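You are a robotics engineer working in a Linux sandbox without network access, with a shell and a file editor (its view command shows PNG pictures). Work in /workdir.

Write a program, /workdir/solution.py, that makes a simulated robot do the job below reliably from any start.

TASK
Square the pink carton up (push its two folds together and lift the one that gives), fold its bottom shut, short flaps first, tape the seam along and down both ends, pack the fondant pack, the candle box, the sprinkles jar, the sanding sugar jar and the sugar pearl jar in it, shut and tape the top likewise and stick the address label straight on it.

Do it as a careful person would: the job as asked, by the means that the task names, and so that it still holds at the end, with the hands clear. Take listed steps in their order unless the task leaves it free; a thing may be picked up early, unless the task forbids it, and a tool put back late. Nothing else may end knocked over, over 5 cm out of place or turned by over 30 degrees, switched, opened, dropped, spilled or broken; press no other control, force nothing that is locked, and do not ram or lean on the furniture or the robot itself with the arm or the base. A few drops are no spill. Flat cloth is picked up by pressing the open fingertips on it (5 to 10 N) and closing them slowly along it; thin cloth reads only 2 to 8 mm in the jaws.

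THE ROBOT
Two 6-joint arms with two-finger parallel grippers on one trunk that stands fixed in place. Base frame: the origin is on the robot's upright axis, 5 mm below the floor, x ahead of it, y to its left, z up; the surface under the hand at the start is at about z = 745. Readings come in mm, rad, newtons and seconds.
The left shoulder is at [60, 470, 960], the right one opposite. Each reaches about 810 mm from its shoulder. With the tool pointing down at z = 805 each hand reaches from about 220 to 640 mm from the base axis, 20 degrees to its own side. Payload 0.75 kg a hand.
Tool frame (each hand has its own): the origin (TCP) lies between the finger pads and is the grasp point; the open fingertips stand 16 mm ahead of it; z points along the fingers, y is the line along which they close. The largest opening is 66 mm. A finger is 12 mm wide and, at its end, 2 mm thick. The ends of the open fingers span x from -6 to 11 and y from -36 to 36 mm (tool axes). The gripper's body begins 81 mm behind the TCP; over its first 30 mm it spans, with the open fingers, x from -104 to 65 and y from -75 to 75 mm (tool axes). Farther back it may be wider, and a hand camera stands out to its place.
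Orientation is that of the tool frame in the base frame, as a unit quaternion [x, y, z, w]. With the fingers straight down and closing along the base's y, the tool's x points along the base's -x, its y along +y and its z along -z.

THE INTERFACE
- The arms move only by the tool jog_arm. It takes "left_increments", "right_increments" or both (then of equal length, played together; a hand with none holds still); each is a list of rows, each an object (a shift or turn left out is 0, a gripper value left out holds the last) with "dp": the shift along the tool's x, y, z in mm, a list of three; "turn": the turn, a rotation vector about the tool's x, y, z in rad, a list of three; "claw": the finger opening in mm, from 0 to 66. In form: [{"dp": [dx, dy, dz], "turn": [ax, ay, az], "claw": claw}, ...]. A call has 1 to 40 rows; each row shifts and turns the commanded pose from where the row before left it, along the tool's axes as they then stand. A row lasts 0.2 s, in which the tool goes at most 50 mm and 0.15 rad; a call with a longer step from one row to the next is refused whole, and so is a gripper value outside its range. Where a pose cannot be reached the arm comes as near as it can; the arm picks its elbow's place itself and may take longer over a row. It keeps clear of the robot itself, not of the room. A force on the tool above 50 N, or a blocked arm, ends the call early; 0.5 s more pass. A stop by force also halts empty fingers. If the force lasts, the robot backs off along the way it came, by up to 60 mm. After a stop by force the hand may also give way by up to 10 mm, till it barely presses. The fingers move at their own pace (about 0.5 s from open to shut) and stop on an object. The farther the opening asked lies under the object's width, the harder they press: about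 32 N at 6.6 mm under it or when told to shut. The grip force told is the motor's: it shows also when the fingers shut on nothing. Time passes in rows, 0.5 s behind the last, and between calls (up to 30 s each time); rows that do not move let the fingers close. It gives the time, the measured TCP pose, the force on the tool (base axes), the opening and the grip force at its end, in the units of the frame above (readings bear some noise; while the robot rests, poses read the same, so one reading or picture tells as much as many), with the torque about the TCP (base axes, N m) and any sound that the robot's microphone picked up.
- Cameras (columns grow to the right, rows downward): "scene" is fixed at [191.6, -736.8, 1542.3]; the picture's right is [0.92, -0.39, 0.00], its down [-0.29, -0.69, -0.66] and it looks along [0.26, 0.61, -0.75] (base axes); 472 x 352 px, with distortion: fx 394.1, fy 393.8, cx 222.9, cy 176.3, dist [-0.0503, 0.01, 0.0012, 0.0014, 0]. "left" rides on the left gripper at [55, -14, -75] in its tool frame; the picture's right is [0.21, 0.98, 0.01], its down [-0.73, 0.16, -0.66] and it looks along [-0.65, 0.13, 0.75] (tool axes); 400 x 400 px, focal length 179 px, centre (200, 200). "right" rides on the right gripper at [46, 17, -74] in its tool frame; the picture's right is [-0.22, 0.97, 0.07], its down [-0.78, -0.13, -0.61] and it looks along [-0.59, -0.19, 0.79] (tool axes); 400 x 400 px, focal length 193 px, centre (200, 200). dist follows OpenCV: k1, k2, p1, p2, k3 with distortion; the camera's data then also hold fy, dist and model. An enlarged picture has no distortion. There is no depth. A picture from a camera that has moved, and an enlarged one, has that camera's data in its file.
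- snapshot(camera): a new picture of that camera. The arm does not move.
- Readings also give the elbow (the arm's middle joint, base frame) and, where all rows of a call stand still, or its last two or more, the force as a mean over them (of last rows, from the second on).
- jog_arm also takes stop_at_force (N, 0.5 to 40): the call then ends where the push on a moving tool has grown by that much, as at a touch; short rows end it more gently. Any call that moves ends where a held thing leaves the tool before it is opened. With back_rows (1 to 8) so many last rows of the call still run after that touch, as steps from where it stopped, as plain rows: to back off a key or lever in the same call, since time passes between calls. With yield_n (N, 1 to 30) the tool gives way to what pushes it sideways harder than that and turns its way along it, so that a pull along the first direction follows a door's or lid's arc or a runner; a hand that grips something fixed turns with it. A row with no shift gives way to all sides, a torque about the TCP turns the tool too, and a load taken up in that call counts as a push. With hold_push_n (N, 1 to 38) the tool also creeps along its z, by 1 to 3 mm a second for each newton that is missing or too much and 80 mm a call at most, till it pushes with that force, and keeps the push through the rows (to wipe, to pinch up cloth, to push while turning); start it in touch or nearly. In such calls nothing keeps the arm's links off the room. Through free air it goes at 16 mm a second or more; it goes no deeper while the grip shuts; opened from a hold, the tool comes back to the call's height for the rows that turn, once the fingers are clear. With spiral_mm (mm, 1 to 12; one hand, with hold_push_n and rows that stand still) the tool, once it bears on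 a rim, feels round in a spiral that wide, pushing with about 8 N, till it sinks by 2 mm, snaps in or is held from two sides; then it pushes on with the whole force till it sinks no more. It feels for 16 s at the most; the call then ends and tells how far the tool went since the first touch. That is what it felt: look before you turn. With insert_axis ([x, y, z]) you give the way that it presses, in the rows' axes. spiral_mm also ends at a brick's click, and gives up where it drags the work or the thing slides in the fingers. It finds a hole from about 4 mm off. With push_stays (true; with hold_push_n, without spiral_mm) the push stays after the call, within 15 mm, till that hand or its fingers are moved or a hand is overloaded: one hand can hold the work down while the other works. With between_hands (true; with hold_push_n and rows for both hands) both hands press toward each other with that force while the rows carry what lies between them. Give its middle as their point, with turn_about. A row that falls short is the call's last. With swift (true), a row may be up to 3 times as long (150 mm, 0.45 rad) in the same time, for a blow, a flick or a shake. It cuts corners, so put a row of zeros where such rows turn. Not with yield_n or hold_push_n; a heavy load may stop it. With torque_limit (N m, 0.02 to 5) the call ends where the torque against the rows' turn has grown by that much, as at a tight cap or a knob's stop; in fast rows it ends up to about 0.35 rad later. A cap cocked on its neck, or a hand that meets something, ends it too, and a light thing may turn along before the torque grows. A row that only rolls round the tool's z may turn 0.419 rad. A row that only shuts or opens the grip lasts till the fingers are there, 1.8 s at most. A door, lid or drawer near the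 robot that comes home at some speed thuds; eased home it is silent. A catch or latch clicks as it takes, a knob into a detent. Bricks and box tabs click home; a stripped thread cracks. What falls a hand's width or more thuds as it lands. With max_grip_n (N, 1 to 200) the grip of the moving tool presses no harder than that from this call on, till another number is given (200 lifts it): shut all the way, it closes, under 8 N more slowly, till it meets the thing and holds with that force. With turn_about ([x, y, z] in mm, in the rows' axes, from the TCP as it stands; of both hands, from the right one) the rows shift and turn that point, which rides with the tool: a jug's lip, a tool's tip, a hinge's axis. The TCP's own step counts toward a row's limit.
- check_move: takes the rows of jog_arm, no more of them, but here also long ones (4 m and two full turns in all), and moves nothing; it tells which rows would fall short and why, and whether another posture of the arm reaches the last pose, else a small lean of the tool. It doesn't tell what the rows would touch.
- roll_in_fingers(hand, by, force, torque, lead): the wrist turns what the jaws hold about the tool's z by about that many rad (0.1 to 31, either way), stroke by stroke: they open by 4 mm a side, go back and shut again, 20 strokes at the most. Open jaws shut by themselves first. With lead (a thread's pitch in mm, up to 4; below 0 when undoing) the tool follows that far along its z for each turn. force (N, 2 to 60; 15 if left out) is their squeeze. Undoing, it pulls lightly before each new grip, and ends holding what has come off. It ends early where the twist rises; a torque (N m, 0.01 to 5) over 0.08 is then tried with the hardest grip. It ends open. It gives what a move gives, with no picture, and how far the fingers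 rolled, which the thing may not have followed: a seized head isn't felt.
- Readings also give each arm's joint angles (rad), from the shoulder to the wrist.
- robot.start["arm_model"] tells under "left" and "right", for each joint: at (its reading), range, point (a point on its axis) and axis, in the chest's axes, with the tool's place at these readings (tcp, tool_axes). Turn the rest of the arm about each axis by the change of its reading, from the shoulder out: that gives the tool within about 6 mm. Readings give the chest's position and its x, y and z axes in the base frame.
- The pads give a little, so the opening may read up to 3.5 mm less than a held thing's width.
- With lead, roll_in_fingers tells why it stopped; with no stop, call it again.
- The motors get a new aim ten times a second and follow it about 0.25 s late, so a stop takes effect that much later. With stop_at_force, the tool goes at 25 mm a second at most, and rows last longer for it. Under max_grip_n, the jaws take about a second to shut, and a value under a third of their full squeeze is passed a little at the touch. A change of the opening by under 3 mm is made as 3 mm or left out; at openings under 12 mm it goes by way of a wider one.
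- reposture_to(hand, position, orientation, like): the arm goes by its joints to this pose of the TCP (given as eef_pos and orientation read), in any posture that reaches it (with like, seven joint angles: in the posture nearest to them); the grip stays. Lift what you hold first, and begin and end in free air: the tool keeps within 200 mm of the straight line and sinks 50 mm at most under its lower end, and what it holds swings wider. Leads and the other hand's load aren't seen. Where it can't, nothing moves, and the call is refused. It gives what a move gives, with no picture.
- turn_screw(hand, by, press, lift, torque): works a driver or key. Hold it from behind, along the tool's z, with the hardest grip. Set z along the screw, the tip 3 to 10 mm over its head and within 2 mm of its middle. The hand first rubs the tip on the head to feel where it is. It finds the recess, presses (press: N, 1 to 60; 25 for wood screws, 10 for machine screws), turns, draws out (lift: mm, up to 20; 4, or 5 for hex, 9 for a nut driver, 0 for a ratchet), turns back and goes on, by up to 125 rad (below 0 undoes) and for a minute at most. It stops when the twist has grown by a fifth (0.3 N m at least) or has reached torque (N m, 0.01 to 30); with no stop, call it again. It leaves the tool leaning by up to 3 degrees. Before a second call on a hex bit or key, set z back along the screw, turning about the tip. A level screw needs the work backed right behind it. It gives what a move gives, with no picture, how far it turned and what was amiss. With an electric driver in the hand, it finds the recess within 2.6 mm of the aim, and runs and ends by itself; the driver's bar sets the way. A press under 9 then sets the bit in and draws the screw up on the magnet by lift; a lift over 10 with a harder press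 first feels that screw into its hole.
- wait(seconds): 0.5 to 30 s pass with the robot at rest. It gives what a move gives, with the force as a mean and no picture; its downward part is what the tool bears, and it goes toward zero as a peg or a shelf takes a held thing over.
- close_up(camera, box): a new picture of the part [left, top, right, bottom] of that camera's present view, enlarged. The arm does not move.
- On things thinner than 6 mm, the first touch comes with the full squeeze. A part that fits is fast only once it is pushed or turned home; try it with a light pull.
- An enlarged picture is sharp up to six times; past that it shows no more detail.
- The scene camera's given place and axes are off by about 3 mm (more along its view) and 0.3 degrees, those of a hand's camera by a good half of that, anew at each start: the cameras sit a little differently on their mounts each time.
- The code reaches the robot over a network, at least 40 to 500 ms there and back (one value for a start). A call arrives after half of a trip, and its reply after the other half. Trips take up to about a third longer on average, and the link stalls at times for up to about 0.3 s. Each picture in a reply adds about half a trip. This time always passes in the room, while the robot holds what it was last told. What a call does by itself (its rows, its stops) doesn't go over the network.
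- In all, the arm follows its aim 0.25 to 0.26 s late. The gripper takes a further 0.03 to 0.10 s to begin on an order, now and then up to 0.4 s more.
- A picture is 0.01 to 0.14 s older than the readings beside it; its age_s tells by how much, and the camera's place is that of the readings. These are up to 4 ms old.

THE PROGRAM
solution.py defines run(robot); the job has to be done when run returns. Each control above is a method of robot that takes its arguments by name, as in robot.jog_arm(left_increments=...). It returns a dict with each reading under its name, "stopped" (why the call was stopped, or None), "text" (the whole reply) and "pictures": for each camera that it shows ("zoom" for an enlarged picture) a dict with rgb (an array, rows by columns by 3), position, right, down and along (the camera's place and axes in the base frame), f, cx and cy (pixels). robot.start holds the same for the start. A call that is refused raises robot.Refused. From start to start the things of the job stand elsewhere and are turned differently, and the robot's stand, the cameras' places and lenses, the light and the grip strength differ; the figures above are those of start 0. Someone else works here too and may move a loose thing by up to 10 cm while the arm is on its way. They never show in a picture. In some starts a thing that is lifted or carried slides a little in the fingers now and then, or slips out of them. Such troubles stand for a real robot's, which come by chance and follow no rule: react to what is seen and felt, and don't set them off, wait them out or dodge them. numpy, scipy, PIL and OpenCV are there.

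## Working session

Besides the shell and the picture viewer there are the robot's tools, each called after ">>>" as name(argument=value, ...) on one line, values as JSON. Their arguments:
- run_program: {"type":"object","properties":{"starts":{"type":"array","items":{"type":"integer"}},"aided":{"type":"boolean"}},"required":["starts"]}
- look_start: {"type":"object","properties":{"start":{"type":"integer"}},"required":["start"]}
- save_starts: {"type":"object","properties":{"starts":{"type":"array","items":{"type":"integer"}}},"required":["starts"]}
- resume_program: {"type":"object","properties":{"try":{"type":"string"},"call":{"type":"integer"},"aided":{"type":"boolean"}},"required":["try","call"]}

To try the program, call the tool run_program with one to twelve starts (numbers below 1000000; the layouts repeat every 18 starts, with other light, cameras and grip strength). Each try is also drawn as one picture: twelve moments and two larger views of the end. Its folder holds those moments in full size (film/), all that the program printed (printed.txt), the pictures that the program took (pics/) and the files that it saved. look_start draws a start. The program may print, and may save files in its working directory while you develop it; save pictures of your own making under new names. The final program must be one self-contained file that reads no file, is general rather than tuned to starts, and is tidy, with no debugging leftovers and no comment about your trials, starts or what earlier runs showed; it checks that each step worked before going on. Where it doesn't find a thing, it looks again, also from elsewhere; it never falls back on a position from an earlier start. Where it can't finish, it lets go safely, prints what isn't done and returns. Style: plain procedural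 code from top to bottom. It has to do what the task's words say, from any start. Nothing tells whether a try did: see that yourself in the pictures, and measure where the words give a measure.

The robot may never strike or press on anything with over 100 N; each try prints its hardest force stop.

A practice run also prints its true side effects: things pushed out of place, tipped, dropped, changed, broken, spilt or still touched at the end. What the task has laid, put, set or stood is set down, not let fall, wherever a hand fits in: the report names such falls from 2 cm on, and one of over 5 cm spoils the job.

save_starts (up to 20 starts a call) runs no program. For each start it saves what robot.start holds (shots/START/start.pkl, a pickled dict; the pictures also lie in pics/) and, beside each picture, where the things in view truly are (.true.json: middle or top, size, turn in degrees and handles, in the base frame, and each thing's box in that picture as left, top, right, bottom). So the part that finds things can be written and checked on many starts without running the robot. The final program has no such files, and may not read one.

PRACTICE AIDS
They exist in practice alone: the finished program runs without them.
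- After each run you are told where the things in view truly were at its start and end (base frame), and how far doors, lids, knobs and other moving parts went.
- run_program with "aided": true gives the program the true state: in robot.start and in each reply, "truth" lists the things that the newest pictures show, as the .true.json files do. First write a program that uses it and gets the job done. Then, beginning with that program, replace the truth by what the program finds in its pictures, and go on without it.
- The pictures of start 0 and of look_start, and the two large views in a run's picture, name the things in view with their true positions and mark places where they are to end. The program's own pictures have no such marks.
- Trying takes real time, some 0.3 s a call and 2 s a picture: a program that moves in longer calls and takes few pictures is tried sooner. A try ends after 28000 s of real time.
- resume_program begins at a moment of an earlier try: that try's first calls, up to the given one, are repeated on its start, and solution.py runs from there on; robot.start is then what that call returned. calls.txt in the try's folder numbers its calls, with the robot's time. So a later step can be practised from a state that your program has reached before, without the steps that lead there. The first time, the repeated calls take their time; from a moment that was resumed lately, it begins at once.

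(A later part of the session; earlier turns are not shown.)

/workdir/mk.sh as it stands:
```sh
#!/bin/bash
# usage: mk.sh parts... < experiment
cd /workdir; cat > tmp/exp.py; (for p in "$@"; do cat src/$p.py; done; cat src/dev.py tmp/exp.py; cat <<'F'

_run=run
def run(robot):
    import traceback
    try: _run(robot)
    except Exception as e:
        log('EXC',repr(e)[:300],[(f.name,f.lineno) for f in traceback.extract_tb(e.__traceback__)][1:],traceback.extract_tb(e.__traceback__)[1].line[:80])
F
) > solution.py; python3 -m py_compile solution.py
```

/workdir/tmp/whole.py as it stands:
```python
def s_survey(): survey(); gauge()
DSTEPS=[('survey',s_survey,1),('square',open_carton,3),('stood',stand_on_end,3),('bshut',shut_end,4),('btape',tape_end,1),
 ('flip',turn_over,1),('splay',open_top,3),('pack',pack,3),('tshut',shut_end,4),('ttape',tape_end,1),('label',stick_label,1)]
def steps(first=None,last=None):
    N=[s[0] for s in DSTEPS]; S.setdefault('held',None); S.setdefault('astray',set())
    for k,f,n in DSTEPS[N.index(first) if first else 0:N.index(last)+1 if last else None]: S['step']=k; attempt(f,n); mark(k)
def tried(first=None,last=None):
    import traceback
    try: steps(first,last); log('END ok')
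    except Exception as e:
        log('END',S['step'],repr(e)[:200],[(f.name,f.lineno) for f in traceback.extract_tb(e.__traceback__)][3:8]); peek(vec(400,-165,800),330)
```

```bash
cd /workdir; ls; cat all.sh; wc -l src/*; cat src/base.py
```

```text
__pycache__
all.sh
dry.py
dryall.sh
ed.py
lg.sh
lgs.sh
mk.sh
mont.py
ov.sh
pics
pk.sh
pp.py
rec.py
runs
sec.sh
shots
show.sh
solution.py
src
start0
sum.sh
tmp
tools.py
tp.sh
vt.py
#!/bin/bash
(cat /workdir/tmp/whole.py; cat) | /workdir/mk.sh base room see survey things carton goods flaps open tape flip label run
   394 src/base.py
   198 src/base_old.py
    89 src/carton.py
   186 src/dev.py
    19 src/dev0.py
   246 src/flaps.py
    32 src/flip.py
   291 src/goods.py
    78 src/label.py
   262 src/open.py
    61 src/room.py
    57 src/run.py
   168 src/see.py
    92 src/survey.py
   247 src/tape.py
   226 src/things.py
  2646 total
import re

import cv2
import numpy as np
from scipy.optimize import least_squares
from scipy.spatial.transform import Rotation

HANDS = ("left", "right")
SIDE = {"left": 1.0, "right": -1.0}
UP = np.array([0.0, 0.0, 1.0])
TIP = 16.0              # the fingertips stand this far ahead of the TCP

S = {}                  # what is known so far: the robot, its last reading, the commanded poses, the things


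class Failed(Exception):
    """A step did not work and could not be put right."""


class Stopped(Failed):
    """The robot ended a move early."""


# ---------------------------------------------------------------- geometry

def vec(*v):
    return np.array(v, float)


def unit(v):
    return np.asarray(v, float) / np.linalg.norm(v)


def heading(deg):
    return vec(np.cos(np.radians(deg)), np.sin(np.radians(deg)), 0)


def bearing(v):
    return np.degrees(np.arctan2(v[1], v[0]))


def wrap(deg, period=360.0):
    return (deg + period / 2) % period - period / 2


def spin(axis, deg):
    return Rotation.from_rotvec(unit(axis) * np.radians(deg)).as_matrix()


def rotvec(R):
    return Rotation.from_matrix(R).as_rotvec()


def rotmat(v):
    return Rotation.from_rotvec(v).as_matrix()


def aim(z, y=None, x=None):
    """Tool axes with the fingers along z, and the tool's y or x as near as can be to the one given."""
    z = unit(z)
    y = unit(np.cross(z, x)) if y is None else unit(y - z * np.dot(y, z))
    return np.column_stack([np.cross(y, z), y, z])


# ---------------------------------------------------------------- the arms

UPPER_ARM, FOREARM, HAND = 305.85, 300.0, 199.7
ELBOW_SET = np.arctan2(59.55, 300.0)
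LOW = vec(-3.054, -1.815, 0.035, -3.054, -1.832, -3.054)
HIGH = vec(3.054, 1.221, 3.106, 3.054, 2.199, 3.054)
STIFFNESS = vec(50, 230, 230, 65, 45, 10)       # of the joints, N m for each radian
FRICTION = vec(4, 12, 12, 4, 3, 8) / 1000       # so many radians a joint stays behind its motor's aim
SAG = vec(15, 30, 35, 60, 60, 60) / 1000        # and at most so many it gives way under the weight
LONGEST_LEAD = 75.0     # the robot drops a command that lies farther than this from the tool
STATE = ("aim", "lead", "push", "sense")
MIRROR = np.diag([1.0, -1.0, 1.0])
TOOL_AT_ZERO = np.array([[0.0, 0, 1], [0, 1, 0], [-1, 0, 0]])


def about(i, rad):
    c, s = np.cos(rad), np.sin(rad)
    R = np.eye(3)
    j, k = (i + 1) % 3, (i + 2) % 3
    R[j, j], R[j, k], R[k, j], R[k, k] = c, -s, s, c
    return R


def arm_points(hand, q):
    """Elbow, wrist, TCP and tool axes at the six joint angles q."""
    R = about(2, q[0]) @ about(1, q[1])
    elbow = vec(60, -470, 960) + R @ vec(59.55, 0, 300)
    R = R @ about(1, q[2] - np.pi / 2)
    wrist = elbow + FOREARM * R[:, 0]
    R = R @ about(0, q[3]) @ about(1, q[4]) @ about(0, q[5])
    M = MIRROR if hand == "left" else np.eye(3)
    return *(np.array([elbow, wrist, wrist + HAND * R[:, 0]]) @ M + S["base"][hand]), M @ R @ TOOL_AT_ZERO @ M


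def joints_for(hand, p, R, near):
    """The joint angles nearest to `near` for a pose, whatever their range; None beyond the arm's length."""
    p = p - S["base"][hand]
    if hand == "left":
        p, R = MIRROR @ p, MIRROR @ R @ MIRROR
    w = p - HAND * R[:, 2] - vec(60, -470, 960)
    out, far = np.hypot(w[0], w[1]), np.linalg.norm(w)
    if not 120 < far < UPPER_ARM + FOREARM - 1:
        return None
    lift = np.arccos((UPPER_ARM ** 2 + far ** 2 - FOREARM ** 2) / (2 * UPPER_ARM * far))
    bend = np.arccos((far ** 2 - UPPER_ARM ** 2 - FOREARM ** 2) / (2 * UPPER_ARM * FOREARM))
    q = [np.arctan2(w[1], w[0]), np.arctan2(out, w[2]) - lift - ELBOW_SET, bend + ELBOW_SET]
    W = (about(2, q[0]) @ about(1, q[1] + q[2] - np.pi / 2)).T @ R @ TOOL_AT_ZERO.T
    ways = []
    for s in (1, -1):
        way = vec(*q, np.arctan2(s * W[1, 0], -s * W[2, 0]), s * np.arccos(np.clip(W[0, 0], -1, 1)),
                  np.arctan2(s * W[0, 1], s * W[0, 2]))
        ways.append(near + wrap(way - near, 2 * np.pi))
    return min(ways, key=lambda way: np.abs(way - near).sum())


def joint_room(q):
    return -1.0 if q is None else min((q - LOW).min(), (HIGH - q).min())


def jacobian(hand, q):
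    """Metres and radians at the TCP for each radian of each joint."""
    p, R = arm_points(hand, q)[2:]
    columns = []
    for nudge in 1e-5 * np.eye(6):
        p1, R1 = arm_points(hand, q + nudge)[2:]
        columns.append(np.r_[(p1 - p) / 1000, rotvec(R1 @ R.T)] / 1e-5)
    return np.column_stack(columns)


def read_pose(hand):
    r = S["reading"]
    return r[hand + "_eef_pos"] + S["base"][hand], Rotation.from_quat(r[hand + "_orientation"]).as_matrix()


def joints(hand):
    """The true joint angles: those read, put right by the offsets found in the calibration."""
    q = np.delete(np.array(S["reading"][hand + "_joint angles"], float), 2)
    finer = joints_for(hand, *read_pose(hand), q)
    return (q if finer is None or np.abs(finer - q).max() > 0.03 else finer) + S["offset"][hand]


def pose(hand):
    return arm_points(hand, joints(hand))[2:]


def force(hand):
    return np.array(S["reading"][hand + "_wrist_force"], float)


def moment(hand):
    return np.array(S["reading"][hand + "_moment"], float)


def opening(hand):
    return S["reading"][hand + "_gripper_width"]


def aimed(hand):
    return arm_points(hand, S["aim"][hand])[2:]


def way(p=None, R=None, claw=None, push=None, q=None):
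    """A way point: reached along a line, or with all joints turning evenly if they are given.

    `push` is the force that the hand is to press with there, with or without a torque about the TCP."""
    return dict(p=p, R=R, claw=claw, push=None if push is None else np.r_[push, 0, 0, 0][:6], q=q)


def within_reach(hand, p, R):
    """A pose, drawn in if it lies just beyond the stretched arm, and steeper if the left gripper comes near the platform."""
    for _ in range(12):
        if hand == "right" or p[0] > 400 or R[0, 2] < 0.4 or gaps(p + GRIPPER @ R.T, [PLATFORM]).min() > 14:
            break
        tip, R = p + TIP * R[:, 2], spin(vec(0, 1, 0), 1) @ R
        p = tip - TIP * R[:, 2]
    wrist = p - HAND * R[:, 2] - vec(60, 470 * SIDE[hand], 960) - S["base"][hand]
    return p - np.clip(np.linalg.norm(wrist) - 600, 0, 25) * unit(wrist), R


def lowest(hand, q):
    return hand_points(*arm_points(hand, q)[2:], 66)[:, 2].min()


def leg(hand, q0, point, speed, turn, rows=None):
    """The joint angles from q0 to a way point, one row apart; on a way by the joints the hand is kept from dipping."""
    p0, R0 = arm_points(hand, q0)[2:]
    if point["q"] is not None:
        change = point["q"] - q0
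        rates = [jacobian(hand, q0 + t * change) @ change for t in np.linspace(0, 1, 5)]
        need = max(max(np.linalg.norm(r[:3]) * 5000 / speed, np.linalg.norm(r[3:]) / turn) for r in rates)
        rows = rows or int(max(need, np.abs(change).max() / 0.2)) + 1
        steps, floor = [q0 + change * k / rows for k in range(1, rows + 1)], min(lowest(hand, q0), lowest(hand, point["q"]))
        for q in steps:
            p = arm_points(hand, q)[2]
            q[1] -= max(floor - 3 - lowest(hand, q), 0) / np.hypot(p[0] - 60, p[1] - 470 * SIDE[hand])
        return steps
    shift = np.zeros(3) if point["p"] is None else point["p"] - p0
    twist = np.zeros(3) if point["R"] is None else rotvec(R0.T @ point["R"])
    rows = rows or int(max(np.linalg.norm(shift) * 5 / speed, np.linalg.norm(twist) / turn)) + 1
    out = [q0]
    for k in range(1, rows + 1):
        out.append(joints_for(hand, *within_reach(hand, p0 + shift * k / rows, R0 @ rotmat(twist * k / rows)), out[-1]))
        if joint_room(out[-1]) < 0:
            raise Failed(f"the {hand} arm does not reach {np.round(p0 + shift * k / rows)}")
    return out[1:]


def ordered(hand, q, lead):
    """The pose to command so that the motors aim `lead` beyond the true joint angles q."""
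    return arm_points(hand, np.clip(q + lead - S["offset"][hand], LOW + 0.01, HIGH - 0.01))[2:]


def lead_for(hand, q, push):
    """How far the motors must aim beyond the joint angles q for the hand to press with that force and torque."""
    J = jacobian(hand, q)
    lead = J.T @ push / STIFFNESS
    return lead / max(1.0, 1000 * np.linalg.norm(J[:3] @ lead) / (0.7 * LONGEST_LEAD))


def strain(hand):
    return np.linalg.norm(S["command"][hand][0] - read_pose(hand)[0])


def state_of(hand):
    return np.array([S[key][hand] for key in STATE])


def plan_rows(paths, speed, turn):
    """For each hand its rows, the hands in time with each other.

    A row holds the joint angles, the motors' lead, the part of it that is a push, the way that each joint last
    turned (its friction acts against that), and the opening."""
    plan = {hand: [(state_of(hand), None)] for hand in paths}
    for i in range(max(len(path) for path in paths.values())):
        points = {hand: path[min(i, len(path) - 1)] for hand, path in paths.items()}
        rows = max(len(leg(hand, plan[hand][-1][0][0], point, speed, turn)) for hand, point in points.items())
        for hand, point in points.items():
            q0, _, push0, sense = plan[hand][-1][0]
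            steps = leg(hand, q0, point, speed, turn, rows)
            push1 = 0 if point["push"] is None else lead_for(hand, steps[-1], point["push"])
            for k, (before, q) in enumerate(zip([q0] + steps, steps)):
                sense = np.clip(sense + (q - before) / 0.003, -1, 1)
                push = push0 + (push1 - push0) * (k + 1) / rows
                plan[hand].append((np.array([q, S["trim"][hand] + FRICTION * sense + push, push, sense]), point["claw"]))
    return {hand: rows[1:] for hand, rows in plan.items()}


def short_rows(plan):
    """The same plan, with rows that are too long for the robot split up."""
    fine, last = {hand: [] for hand in plan}, {hand: state_of(hand) for hand in plan}
    for rows in zip(*plan.values()):
        parts = 1
        for hand, (state, _) in zip(plan, rows):
            (p0, R0), (p1, R1) = ordered(hand, *last[hand][:2]), ordered(hand, *state[:2])
            parts = max(parts, 1 + int(max(np.linalg.norm(p1 - p0) / 45, np.linalg.norm(rotvec(R0.T @ R1)) / 0.135,
                                           np.abs(state[0] - last[hand][0]).max() / 0.25)))
        for hand, (state, claw) in zip(plan, rows):
            fine[hand] += [(last[hand] + (state - last[hand]) * (k + 1) / parts, claw) for k in range(parts)]
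            last[hand] = state
    return fine


def play(plan, options):
    """Send planned rows to the robot. Gives why they were stopped, or None, and the commanded poses on the way."""
    orders, passed = {}, {}
    for hand, rows in plan.items():
        passed[hand] = [S["command"][hand]] + [ordered(hand, *state[:2]) for state, _ in rows]
        orders[hand + "_increments"] = [
            {"dp": (R0.T @ (p1 - p0)).tolist(), "turn": rotvec(R0.T @ R1).tolist(),
             **({} if claw is None else {"claw": float(claw)})}
            for (p0, R0), (p1, R1), (_, claw) in zip(passed[hand], passed[hand][1:], rows)]
    S["reading"] = S["robot"].jog_arm(**orders, **options)
    S["heard"] += S["reading"].get("heard") or ""
    short = [float(mm) for mm in re.findall(r"short by ([\d.]+) mm", S["reading"]["text"])]
    S["astray"].update(plan if short else ())
    off = max(np.linalg.norm(pose(hand)[0] - arm_points(hand, rows[-1][0][0])[2]) for hand, rows in plan.items())
    return S["reading"]["stopped"] or ("out of reach" if min(sum(short), off) > 15 else None), passed


def move(left=None, right=None, speed=150, turn=0.12, **options):
    """Take the hands through way points. The move goes on when something that lay between the fingers leaves them."""
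    paths = {hand: [path] if isinstance(path, dict) else path for hand, path in zip(HANDS, (left, right)) if path}
    plan, restarts, S["heard"] = plan_rows(paths, speed, turn), 0, ""
    while any(plan.values()):
        plan = short_rows(plan)
        part = {hand: rows[:40] for hand, rows in plan.items()}
        stopped, passed = play(part, options)
        if S["held"] and S["held"][0] == "gun" and opening("right") < 8:
            stopped, S["held"], S["gun fell"] = "left without the tape gun", None, True
        if stopped and "left the tool" in stopped and restarts < 12:
            restarts += 1
            row = re.search(r"row (\d+)", stopped)
            count = len(next(iter(plan.values())))
            done = min(int(row[1]) if row else 40, 40, count - 1)
            plan = {hand: plan.get(hand, [(state_of(hand), None)] * count)[done:] for hand in HANDS}
            for hand in HANDS:
                take_stock(hand)
        elif stopped:
            for hand in part if "row's line" in stopped else HANDS:
                take_stock(hand, passed[hand] if "row's line" in stopped else None)
            raise Stopped("a hand was " + stopped)
        else:
            for hand, rows in part.items():
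                S["command"][hand] = passed[hand][-1]
                for key, value in zip(STATE, rows[-1][0]):
                    S[key][hand] = value
            plan = {hand: rows[40:] for hand, rows in plan.items()}
            for hand in HANDS if max(map(strain, HANDS)) > LONGEST_LEAD else ():
                take_stock(hand)


def press_on(hand, path, **options):
    """A move that may well be stopped by what the hand meets. Tells whether it was."""
    try:
        move(**{hand: path}, **options)
    except Stopped:
        restate(hand)
        return True
    return False


def travel(left=None, right=None, speed=200, turn=0.12):
    """Move through free air, and learn from where the hands come to rest how much the joints sag there."""
    move(left, right, speed, turn)
    for hand, path in zip(HANDS, (left, right)):
        behind = np.abs(S["aim"][hand] + S["lead"][hand] - joints(hand))
        if path and (hand in S["astray"] or (behind > SAG + vec(0, 0.025, 0, 0, 0, 0)).any()):
            restate(hand)
        if path:
            short = S["aim"][hand] - joints(hand)
            S["trim"][hand] = np.clip(S["trim"][hand] + 0.8 * short, -SAG, SAG)
            S["aim"][hand], S["lead"][hand] = joints(hand), S["lead"][hand] + short


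def restate(hand):
    """Give the robot the commanded pose outright: rows only add to it, and it is changed unasked near the robot."""
    p, R = S["command"][hand]
    before = S["aim"][hand] + S["lead"][hand] - joints(hand)
    try:
        S["reading"] = S["robot"].reposture_to(hand=hand, position=(p - S["base"][hand]).tolist(), like=list(S["reading"][hand + "_joint angles"]),
                                               orientation=Rotation.from_matrix(R).as_quat().tolist())
        S["astray"].discard(hand)
    except S["robot"].Refused as e:
        log('refused', e)
    log(f"[{S['robot'].n}] restate", hand, (1000 * before).astype(int), (1000 * (S["aim"][hand] + S["lead"][hand] - joints(hand))).astype(int))


def take_stock(hand, line=None):
    """Note where a stop has left the commanded pose: on the rows' line as far as the tool got, or else at the tool."""
    p, R = read_pose(hand)
    places = [] if line else [(p, R)]
    for (p0, R0), (p1, R1) in zip(line, line[1:]) if line else []:
        t = np.clip(np.dot(p - p0, p1 - p0) / max(np.dot(p1 - p0, p1 - p0), 1e-9), 0, 1)
        places.append((p0 + t * (p1 - p0), R0 @ rotmat(t * rotvec(R0.T @ R1))))
    S["command"][hand] = min(places, key=lambda place: np.linalg.norm(place[0] - p))
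    q = joints_for(hand, *S["command"][hand], joints(hand) - S["offset"][hand])
    S["aim"][hand] = joints(hand)
    S["lead"][hand] = np.zeros(6) if q is None else q + S["offset"][hand] - joints(hand)
    S["push"][hand], S["sense"][hand] = np.zeros(6), np.zeros(6)


def course(hand, *path):
    """The joint angles all along a path, begun with the wrist bent its usual way."""
    steps = [joints_for(hand, *within_reach(hand, path[0]["p"], path[0]["R"]), vec(0, 0, 1.5, 0, 1.5, 0))]
    if steps[0] is not None and steps[0][4] < 0:
        steps[0] = wrap(steps[0] * vec(1, 1, 1, 1, -1, 1) + np.pi * vec(0, 0, 0, 1, 0, 1), 2 * np.pi)
    if joint_room(steps[0]) < 0:
        raise Failed(f"the {hand} arm does not reach {np.round(path[0]['p'])}")
    for point in path[1:]:
        steps += leg(hand, steps[-1], point, 150, 0.12)
    return np.array(steps)


def posture(hand, *path):
    return course(hand, *path)[0]


def onto(hand, *path):
    """A way point that takes the arm by its joints to the beginning of a path."""
    return way(q=posture(hand, *path), claw=path[0]["claw"])


def begin(robot, reading):
    S.clear()
    S.update(robot=robot, reading=reading, held=None, astray=set(), command={}, base={hand: np.zeros(3) for hand in HANDS})
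    for key in STATE + ("trim", "offset"):
        S[key] = {hand: np.zeros(6) for hand in HANDS}
    for hand in HANDS:
        take_stock(hand)
        restate(hand)
```

```bash
cd /workdir; cat mk.sh; cat src/room.py src/see.py src/survey.py
```

```text
#!/bin/bash
# usage: mk.sh parts... < experiment
cd /workdir; cat > tmp/exp.py; (for p in "$@"; do cat src/$p.py; done; cat src/dev.py tmp/exp.py; cat <<'F'

_run=run
def run(robot):
    import traceback
    try: _run(robot)
    except Exception as e:
        log('EXC',repr(e)[:300],[(f.name,f.lineno) for f in traceback.extract_tb(e.__traceback__)][1:],traceback.extract_tb(e.__traceback__)[1].line[:80])
F
) > solution.py; python3 -m py_compile solution.py


# ---------------------------------------------------------------- room for the hands

def block(centre, axes, size, round=False):
    return dict(centre=np.array(centre, float), axes=axes, size=np.array(size, float), round=round)


PLATFORM = block((0, 0, 783), np.eye(3), (356, 1200, 100))      # that the arms stand on


def gaps(points, blocks):
    """The distance from each point to the nearest of the blocks, below zero inside one."""
    least = np.full(points.shape[:-1], 1000.0)
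    for b in blocks:
        local = np.abs((points - b["centre"]) @ b["axes"])
        if b["round"]:
            local[..., 0], local[..., 1] = np.hypot(local[..., 0], local[..., 1]), 0
        out = local - b["size"] / 2
        least = np.minimum(least, np.linalg.norm(np.maximum(out, 0), axis=-1) + np.minimum(out.max(-1), 0))
    return least


def lattice(*spans):
    return np.stack(np.meshgrid(*[np.linspace(*span) for span in spans]), -1).reshape(-1, len(spans))


def footprint(thing):
    ring = np.array([heading(deg) for deg in range(0, 360, 15)])
    ring = ring / (1 if thing["round"] else np.abs(ring).max(1)[:, None])
    return thing["centre"] + (np.vstack([ring, ring + UP]) * thing["size"] / 2) @ thing["axes"].T


FINGERS = lattice((-1, 1, 3), (-1, 1, 2), (0, 1, 7)).T
GRIPPER = np.vstack([lattice((-25, 25, 2), (-75, 75, 9), (-111, -81, 3)), lattice((40, 65, 2), (-30, 30, 4), (-100, -70, 3)),
                     lattice((-111, -60, 4), (-21, 21, 3), (-140, -96, 3)), lattice((-35, 35, 3), (-35, 35, 3), (-200, -120, 4))])


def hand_points(p, R, claw):
    u, v, t = FINGERS
    fingers = np.column_stack([u * (7 + 23 * t), v * (claw / 2 + 2 + 19 * np.minimum(1.8 * t, 1)), TIP - 97 * t])
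    return p + np.vstack([fingers, GRIPPER]) @ R.T


def stretch(hand, p, R):
    return np.linalg.norm(p - HAND * R[:, 2] - vec(60, 470 * SIDE[hand], 960) - S["base"][hand])


def reaches(hand, *path, most=592):
    """Whether the arm gets along a path with room in its joints, its elbow and its wrist never straight."""
    if max(stretch(hand, w["p"], w["R"]) for w in path) > most:
        return False
    try:
        steps = course(hand, *path)
    except Failed:
        return False
    return joint_room(steps) > 0.08 and steps[:, 4].min() > 0.2


def obstacles(but=None):
    return [b for name, b in S["things"].items() if name != but] + S["carton blocks"] + [PLATFORM]


# ---------------------------------------------------------------- pictures

def with_tints(view):
    """Add each pixel's brightness and its tint: red and blue against green, which shade hardly changes."""
    smooth = cv2.GaussianBlur(view["rgb"].astype(np.float32), (0, 0), 0.7)
    level = np.log(smooth + 4)
    return dict(view, smooth=smooth, tint=level[..., ::2] - level[..., 1:2], light=smooth.max(2))


def as_view(camera, picture):
    """A picture with its camera's place; a hand's camera is noted by its place on the hand and the arm's joints."""
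    view = dict(camera=camera, rgb=picture["rgb"], f=picture["f"], fy=picture.get("fy", picture["f"]),
                cx=picture["cx"] - 0.5, cy=picture["cy"] - 0.5, dist=picture.get("dist"))
    p, R = np.array(picture["position"], float), np.column_stack([picture[key] for key in ("right", "down", "along")])
    if camera in HANDS:
        tcp, axes = read_pose(camera)
        p, R, view["q"] = axes.T @ (p + S["base"][camera] - tcp), axes.T @ R, joints(camera) - S["offset"][camera]
    return placed(with_tints(dict(view, mount=(p, R))))


def placed(view):
    """The view with its camera put where the calibration says that it is."""
    camera = view["camera"]
    p, R = view["mount"][0] + S["mount"][camera][:3], rotmat(S["mount"][camera][3:]) @ view["mount"][1]
    if camera in HANDS:
        tcp, axes = arm_points(camera, view["q"] + S["offset"][camera])[2:]
        p, R = tcp + axes @ p, axes @ R
    return dict(view, eye=p, axes=R)


def snap(camera):
    return as_view(camera, S["robot"].snapshot(camera=camera)["pictures"][camera])


def enlarged(view, p, half):
    """A new picture of the part of a view that shows what lies within `half` of the point p, in that view's colours."""
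    size = np.flip(view["light"].shape)
    reach = int(np.clip(half * view["f"] / np.linalg.norm(p - view["eye"]), 35, 150))
    u, v = np.clip(project(view, p), reach, size - reach).astype(int).tolist()
    picture = S["robot"].close_up(camera=view["camera"], box=[u - reach, v - reach, u + reach, v + reach])["pictures"]["zoom"]
    gain = view["rgb"][v - reach:v + reach, u - reach:u + reach].mean((0, 1)) / picture["rgb"].mean((0, 1))
    return as_view(view["camera"], dict(picture, rgb=picture["rgb"] * gain))


def project(view, points):
    d = (points - view["eye"]) @ view["axes"]
    x, y = np.moveaxis(np.clip(d[..., :2] / np.maximum(d[..., 2:], 1), -20, 20), -1, 0)
    if view["dist"] is not None:
        k1, k2, p1, p2, k3 = view["dist"]
        r = np.minimum(x * x + y * y, 1.5)
        gain = 1 + r * (k1 + r * (k2 + r * k3))
        x, y = x * gain + 2 * p1 * x * y + p2 * (r + 2 * x * x), y * gain + p1 * (r + 2 * y * y) + 2 * p2 * x * y
    return np.stack([view["cx"] + view["f"] * x, view["cy"] + view["fy"] * y], -1)


def sample(image, pixels):
    """The image's values at a table of pixel places, NaN outside it."""
    return cv2.remap(np.asarray(image, np.float32), pixels.astype(np.float32), None, cv2.INTER_LINEAR,
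                     borderValue=(np.nan,) * 4)


def looking(p, target, roll):
    """A way point from which a hand's camera sees the target in the part of its picture that the fingers leave free."""
    line = target - p
    return way(p, aim(line, x=spin(line, roll) @ vec(-1, 0, -1)) @ spin(vec(0, 1, 0), 18), 66)


def likeness(view, tint, spread):
    """For each pixel, how like its tint is to the one given: from 0 to 1."""
    return np.exp(-0.5 * (((view["tint"] - tint) / spread) ** 2).sum(2)).astype(np.float32)


def swollen(mask, pixels):
    return cv2.dilate(mask.astype(np.uint8), np.ones((2 * pixels + 1,) * 2, np.uint8)) > 0


def blackish(view):
    """Where the picture shows broad, nearly black things such as the robot itself."""
    return swollen(~swollen(view["light"] > 88, 4), 7)


def pink(view, shade=0.0):
    """How pink each pixel is; card that stands in its own shade looks redder by `shade`."""
    return np.where(blackish(view), np.nan, likeness(view, S["pink"][view["camera"]] + (shade, 0), (0.12 + shade, 0.08)))


# ---------------------------------------------------------------- fitting shapes to pictures

def rims(faces):
    """Points along the edges of four-cornered faces."""
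    t = np.linspace(0.06, 0.94, 8)[:, None]
    return faces[:, :, None] * (1 - t) + np.roll(faces, -1, 1)[:, :, None] * t


def covered(view, faces):
    """The pixels that the faces cover."""
    mask = np.zeros(view["light"].shape, np.uint8)
    for ring in project(view, np.concatenate([faces[:, :, None], rims(faces)], 2)):
        cv2.fillPoly(mask, [np.round(ring.reshape(-1, 2) * 8).astype(np.int32)], 1, shift=3)
    return mask


def agreement(views, maps, faces):
    """How much the maps show inside the faces' outline, and how much just outside it."""
    inside, around = [[0]], [[0]]
    for view, shown in zip(views, maps):
        mask, slack = covered(view, faces) > 0, 2 + int(2 * view["f"] / np.linalg.norm(rims(faces) - view["eye"], axis=-1).min())
        inside.append(shown[mask])
        around.append(shown[swollen(mask, slack + 4) & ~swollen(mask, slack)].round())
    return np.nanmean(np.concatenate(inside)), np.nanmean(np.concatenate(around))


def outline(view, faces, shown, reach):
    """Seek the faces' outline in the map `shown`, up to `reach` pixels from where it is expected.

    Gives which of the points along the edges were found, where, and the outline's normals there."""
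    pixels = project(view, rims(faces))
    along = np.gradient(pixels, axis=2)
    normal = along[..., ::-1] * (1, -1) / np.maximum(np.linalg.norm(along, axis=-1, keepdims=True), 1e-6)
    inward = project(view, 0.95 * rims(faces) + 0.05 * faces.mean(1)[:, None, None]) - pixels
    normal = (normal * np.where((normal * inward).sum(-1, keepdims=True) > 0, -1, 1)).reshape(-1, 1, 2)
    pixels = pixels.reshape(-1, 1, 2)
    free = sample(covered(view, faces), pixels + normal * vec(2.5, 4)[:, None]).sum(1) < 0.3
    side = int(4 + reach * 0.6)
    steps = 0.5 * np.arange(-2 * reach - side, 2 * reach + side + 1)
    profile = sample(shown, pixels + normal * steps[:, None])
    means = np.lib.stride_tricks.sliding_window_view(profile, side, 1).mean(2)
    drop = np.nan_to_num(means[:, :-side - 1] - means[:, side + 1:])
    best = (drop * (1 - 0.3 * (steps[side:-side] / reach) ** 2)).argmax(1)
    found = np.flatnonzero(free & (drop[np.arange(len(best)), best] > 0.5))
    if not len(found):
        return found, np.zeros((0, 2)), np.zeros((0, 2))
    at, normal = pixels[found] + normal[found] * steps[side + best[found], None, None], normal[found]
    for _ in range(2):
        colours = np.nan_to_num(sample(view["smooth"], at + normal * np.linspace(-3, 3, 13)[:, None])) + 1
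        inside, outside = colours[:, :2].mean(1), colours[:, -2:].mean(1)
        own = inside - outside * ((inside * outside).sum(1) / (outside * outside).sum(1))[:, None]
        share = np.einsum("nkc,nc->nk", colours[:, 2:-2], own) / ((own * own).sum(1, keepdims=True) + 1)
        at = at + normal * 0.5 * (np.clip(share, 0, 1) - 0.5).sum(1)[:, None, None]
    return found, at[:, 0], normal[:, 0]


def fit(scene, x, spread, maps, reaches):
    """Adjust the numbers x till the outlines of scene(x), a list of views and faces, lie on those in the maps.

    `spread` tells how far each number may be off at first. Gives the numbers, how far they may still be off, and for
    each view how many points agree."""
    first, spread = np.array(x, float), np.array(spread, float)
    change = np.zeros(len(first))
    for reach in reaches:
        edges = [outline(view, faces, shown, reach) for (view, faces), shown in zip(scene(first + spread * change), maps)]

        def misses(trial):
            return [((project(view, rims(faces).reshape(-1, 3)[found]) - at) * normal).sum(1)
                    for (view, faces), (found, at, normal) in zip(scene(first + spread * trial), edges)]

        miss, step = np.concatenate(misses(change)), np.zeros(len(first))
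        J = np.column_stack([(np.concatenate(misses(change + nudge)) - miss) / 1e-3 for nudge in 1e-3 * np.eye(len(first))])
        for scale in reach * vec(1, 0.5, 0.3, 0.25, 0.25):
            weight = 1 / (scale ** 2 + (miss + J @ step) ** 2) / 3
            certainty = J.T @ (weight[:, None] * J) + np.eye(len(first))
            step = -np.linalg.solve(certainty, J.T @ (weight * miss) + change)
        change += step
    S["edges"] = edges, misses(change)
    return (first + spread * change, spread * np.sqrt(np.diag(np.linalg.inv(certainty))),
            np.array([(np.abs(miss) < 1.5).sum() for miss in misses(change)]))


# ---------------------------------------------------------------- the first look round

TABLE = 745.0           # roughly, till it is measured
MIDDLE = (440, -220)
WORK_Y = -165           # where the carton stands while it is shut and packed
# For each hand: the TCP's x, y and height, the spot on the table that it looks at, and its roll.
TOUR = ((((350, 130, 290), (400, 110), 0), ((300, -250, 270), MIDDLE, 0)),
        (((450, 200, 250), (540, 120), 90), ((280, -100, 170), MIDDLE, 30)),
        (((300, 270, 250), (370, 220), -60), ((300, -350, 170), MIDDLE, -30)),
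        (((400, 50, 250), (520, 20), -30), ((250, -300, 270), MIDDLE, -150)),
        (((500, 100, 270), MIDDLE, -120), ((500, -450, 170), MIDDLE, -60)),
        (((450, 100, 270), MIDDLE, -30), ((450, -500, 280), (520, -500), -60)),
        (((500, 100, 270), MIDDLE, 60), ((400, -420, 250), (520, -520), 30)),
        (((250, -150, 270), MIDDLE, -120), ((380, -620, 260), (480, -600), 60)),
        (((250, 100, 270), MIDDLE, 150), ((250, -450, 270), MIDDLE, 120)),
        (((250, 0, 170), MIDDLE, 30), ((250, -500, 270), MIDDLE, 180)),
        (((250, 100, 270), MIDDLE, -90), ((300, -450, 270), MIDDLE, -150)))


def look_round(higher):
    S["mount"] = {camera: np.zeros(6) for camera in HANDS + ("scene",)}
    views = [snap(camera) for camera in S["mount"]]
    for stop in TOUR:
        travel(**{hand: onto(hand, looking(vec(*p) + (TABLE + higher) * UP, vec(*spot, TABLE), roll))
                  for hand, (p, spot, roll) in zip(HANDS, stop)})
        views += [snap(hand) for hand in HANDS]
    return views + [snap("scene")]


def plan_grid(height, step=4.0):
    """Points on a level plane over the part of the table that the hands reach."""
    x, y = np.meshgrid(np.arange(120, 820, step), np.arange(-850, 520, step), indexing="ij")
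    return np.dstack([x, y, np.full_like(x, height)])


def flat_faces(x, y, yaw, table):
    """The flat carton as it is seen from above, its middle at x, y."""
    a, b = heading(yaw), heading(yaw + 90)
    parts = [(-186, -35, -47, 47, 5, 10.5), (-35, 186, -50, 50, 10.5, 10)]
    for s in (1, -1):
        parts += [(-183, -35, 47 * s, 125.5 * s, 5, 10), (-35, 183, 50 * s, 127 * s, 11, 11.5)]
    return np.array([[vec(x, y, table + h) + s * a + t * b for s, t, h in ((s0, t0, h0), (s1, t0, h1), (s1, t1, h1), (s0, t1, h0))]
                     for s0, s1, t0, t1, h0, h1 in parts])


def spot_flat_carton(view):
    """The middle and the turn of the pink oblong on the table, give or take a half turn."""
    grid = plan_grid(TABLE + 8)
    pixels = project(view, grid)
    tint = sample(view["tint"], pixels)
    tint = tint[(np.abs(tint[..., 0] - 0.35) < 0.2) & (sample(view["light"], pixels) > 100)]
    S["pink"] = {"scene": np.median(tint[np.argsort(tint @ (0.5, 1))[-2500:]], 0)}
    score, best = np.nan_to_num(sample(pink(view), pixels) - 0.5), []
    x, y = np.meshgrid(*[4.0 * np.arange(-57, 58)] * 2, indexing="ij")
    for yaw in range(-180, 0, 3):
        a = heading(yaw)
        oblong = (np.abs(x * a[0] + y * a[1]) < 185) & (np.abs(y * a[0] - x * a[1]) < 125)
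        total = cv2.filter2D(score, -1, oblong.astype(np.float32) / oblong.sum(), borderType=cv2.BORDER_CONSTANT)
        best.append((total.max(), *grid.reshape(-1, 3)[total.argmax(), :2], yaw))
    return max(best)


def calibrate(views):
    """Find the flat carton, the table's height, and how far the joints and the cameras are off their readings."""
    score, x, y, yaw = spot_flat_carton(views[-1])
    inner = vec(x, y, TABLE) + 0.5 * (rims(flat_faces(x, y, yaw, TABLE)).reshape(1, -1, 3) - (x, y, TABLE))
    for hand in HANDS:
        S["pink"][hand] = np.nanmedian(np.hstack([sample(np.where(view["light"][..., None] > 100, view["tint"], np.nan), project(view, inner))
                                                  for view in views if view["camera"] == hand])[0], 0)
    maps = [pink(view) for view in views]

    def scene(numbers):
        S["offset"], S["base"] = dict(zip(HANDS, numbers[4:16].reshape(2, 6))), dict(zip(HANDS, numbers[16:22].reshape(2, 3)))
        S["mount"] = dict(zip(HANDS + ("scene",), numbers[22:].reshape(3, 6)))
        faces = flat_faces(*numbers[:4])
        return [(placed(view), faces) for view in views]

    spread = np.r_[15, 15, 4, 10, np.tile(np.radians([1.2, 1, 1, 3, 3, 4]), 2), np.tile([8, 2.5, 3], 2),
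                   np.repeat([1.8, 0.003, 1.8, 0.003, 3, 0.005], 3)]
    numbers = fit(scene, np.r_[x, y, yaw, TABLE, np.zeros(36)], spread, maps, (30, 20, 12, 8, 5))[0]
    slit = np.array([[s * heading(numbers[2]) + t * heading(numbers[2] + 90) for s in np.arange(-48, -21)] for t in (-110, -90, -70, 70, 90, 110)])
    depth = []
    for s in (1, -1):
        lines = np.vstack([sample(np.where(blackish(view), np.nan, view["light"]), project(view, vec(*numbers[:2], numbers[3] + 10) + s * slit)) for view, _ in scene(numbers)])
        depth.append(np.nanmean(np.median(lines, 1) - lines.min(1)))
    yaw += 180 * (depth[1] > depth[0])
    numbers, doubt, agree = fit(scene, np.r_[x, y, yaw, TABLE, np.zeros(36)], spread, maps, (30, 20, 12, 8, 5, 4, 3, 2))
    S["table"] = numbers[3]
    S["dbg"] = score, depth, doubt, agree
    return [view for view, _ in scene(numbers)], numbers[:3]
```

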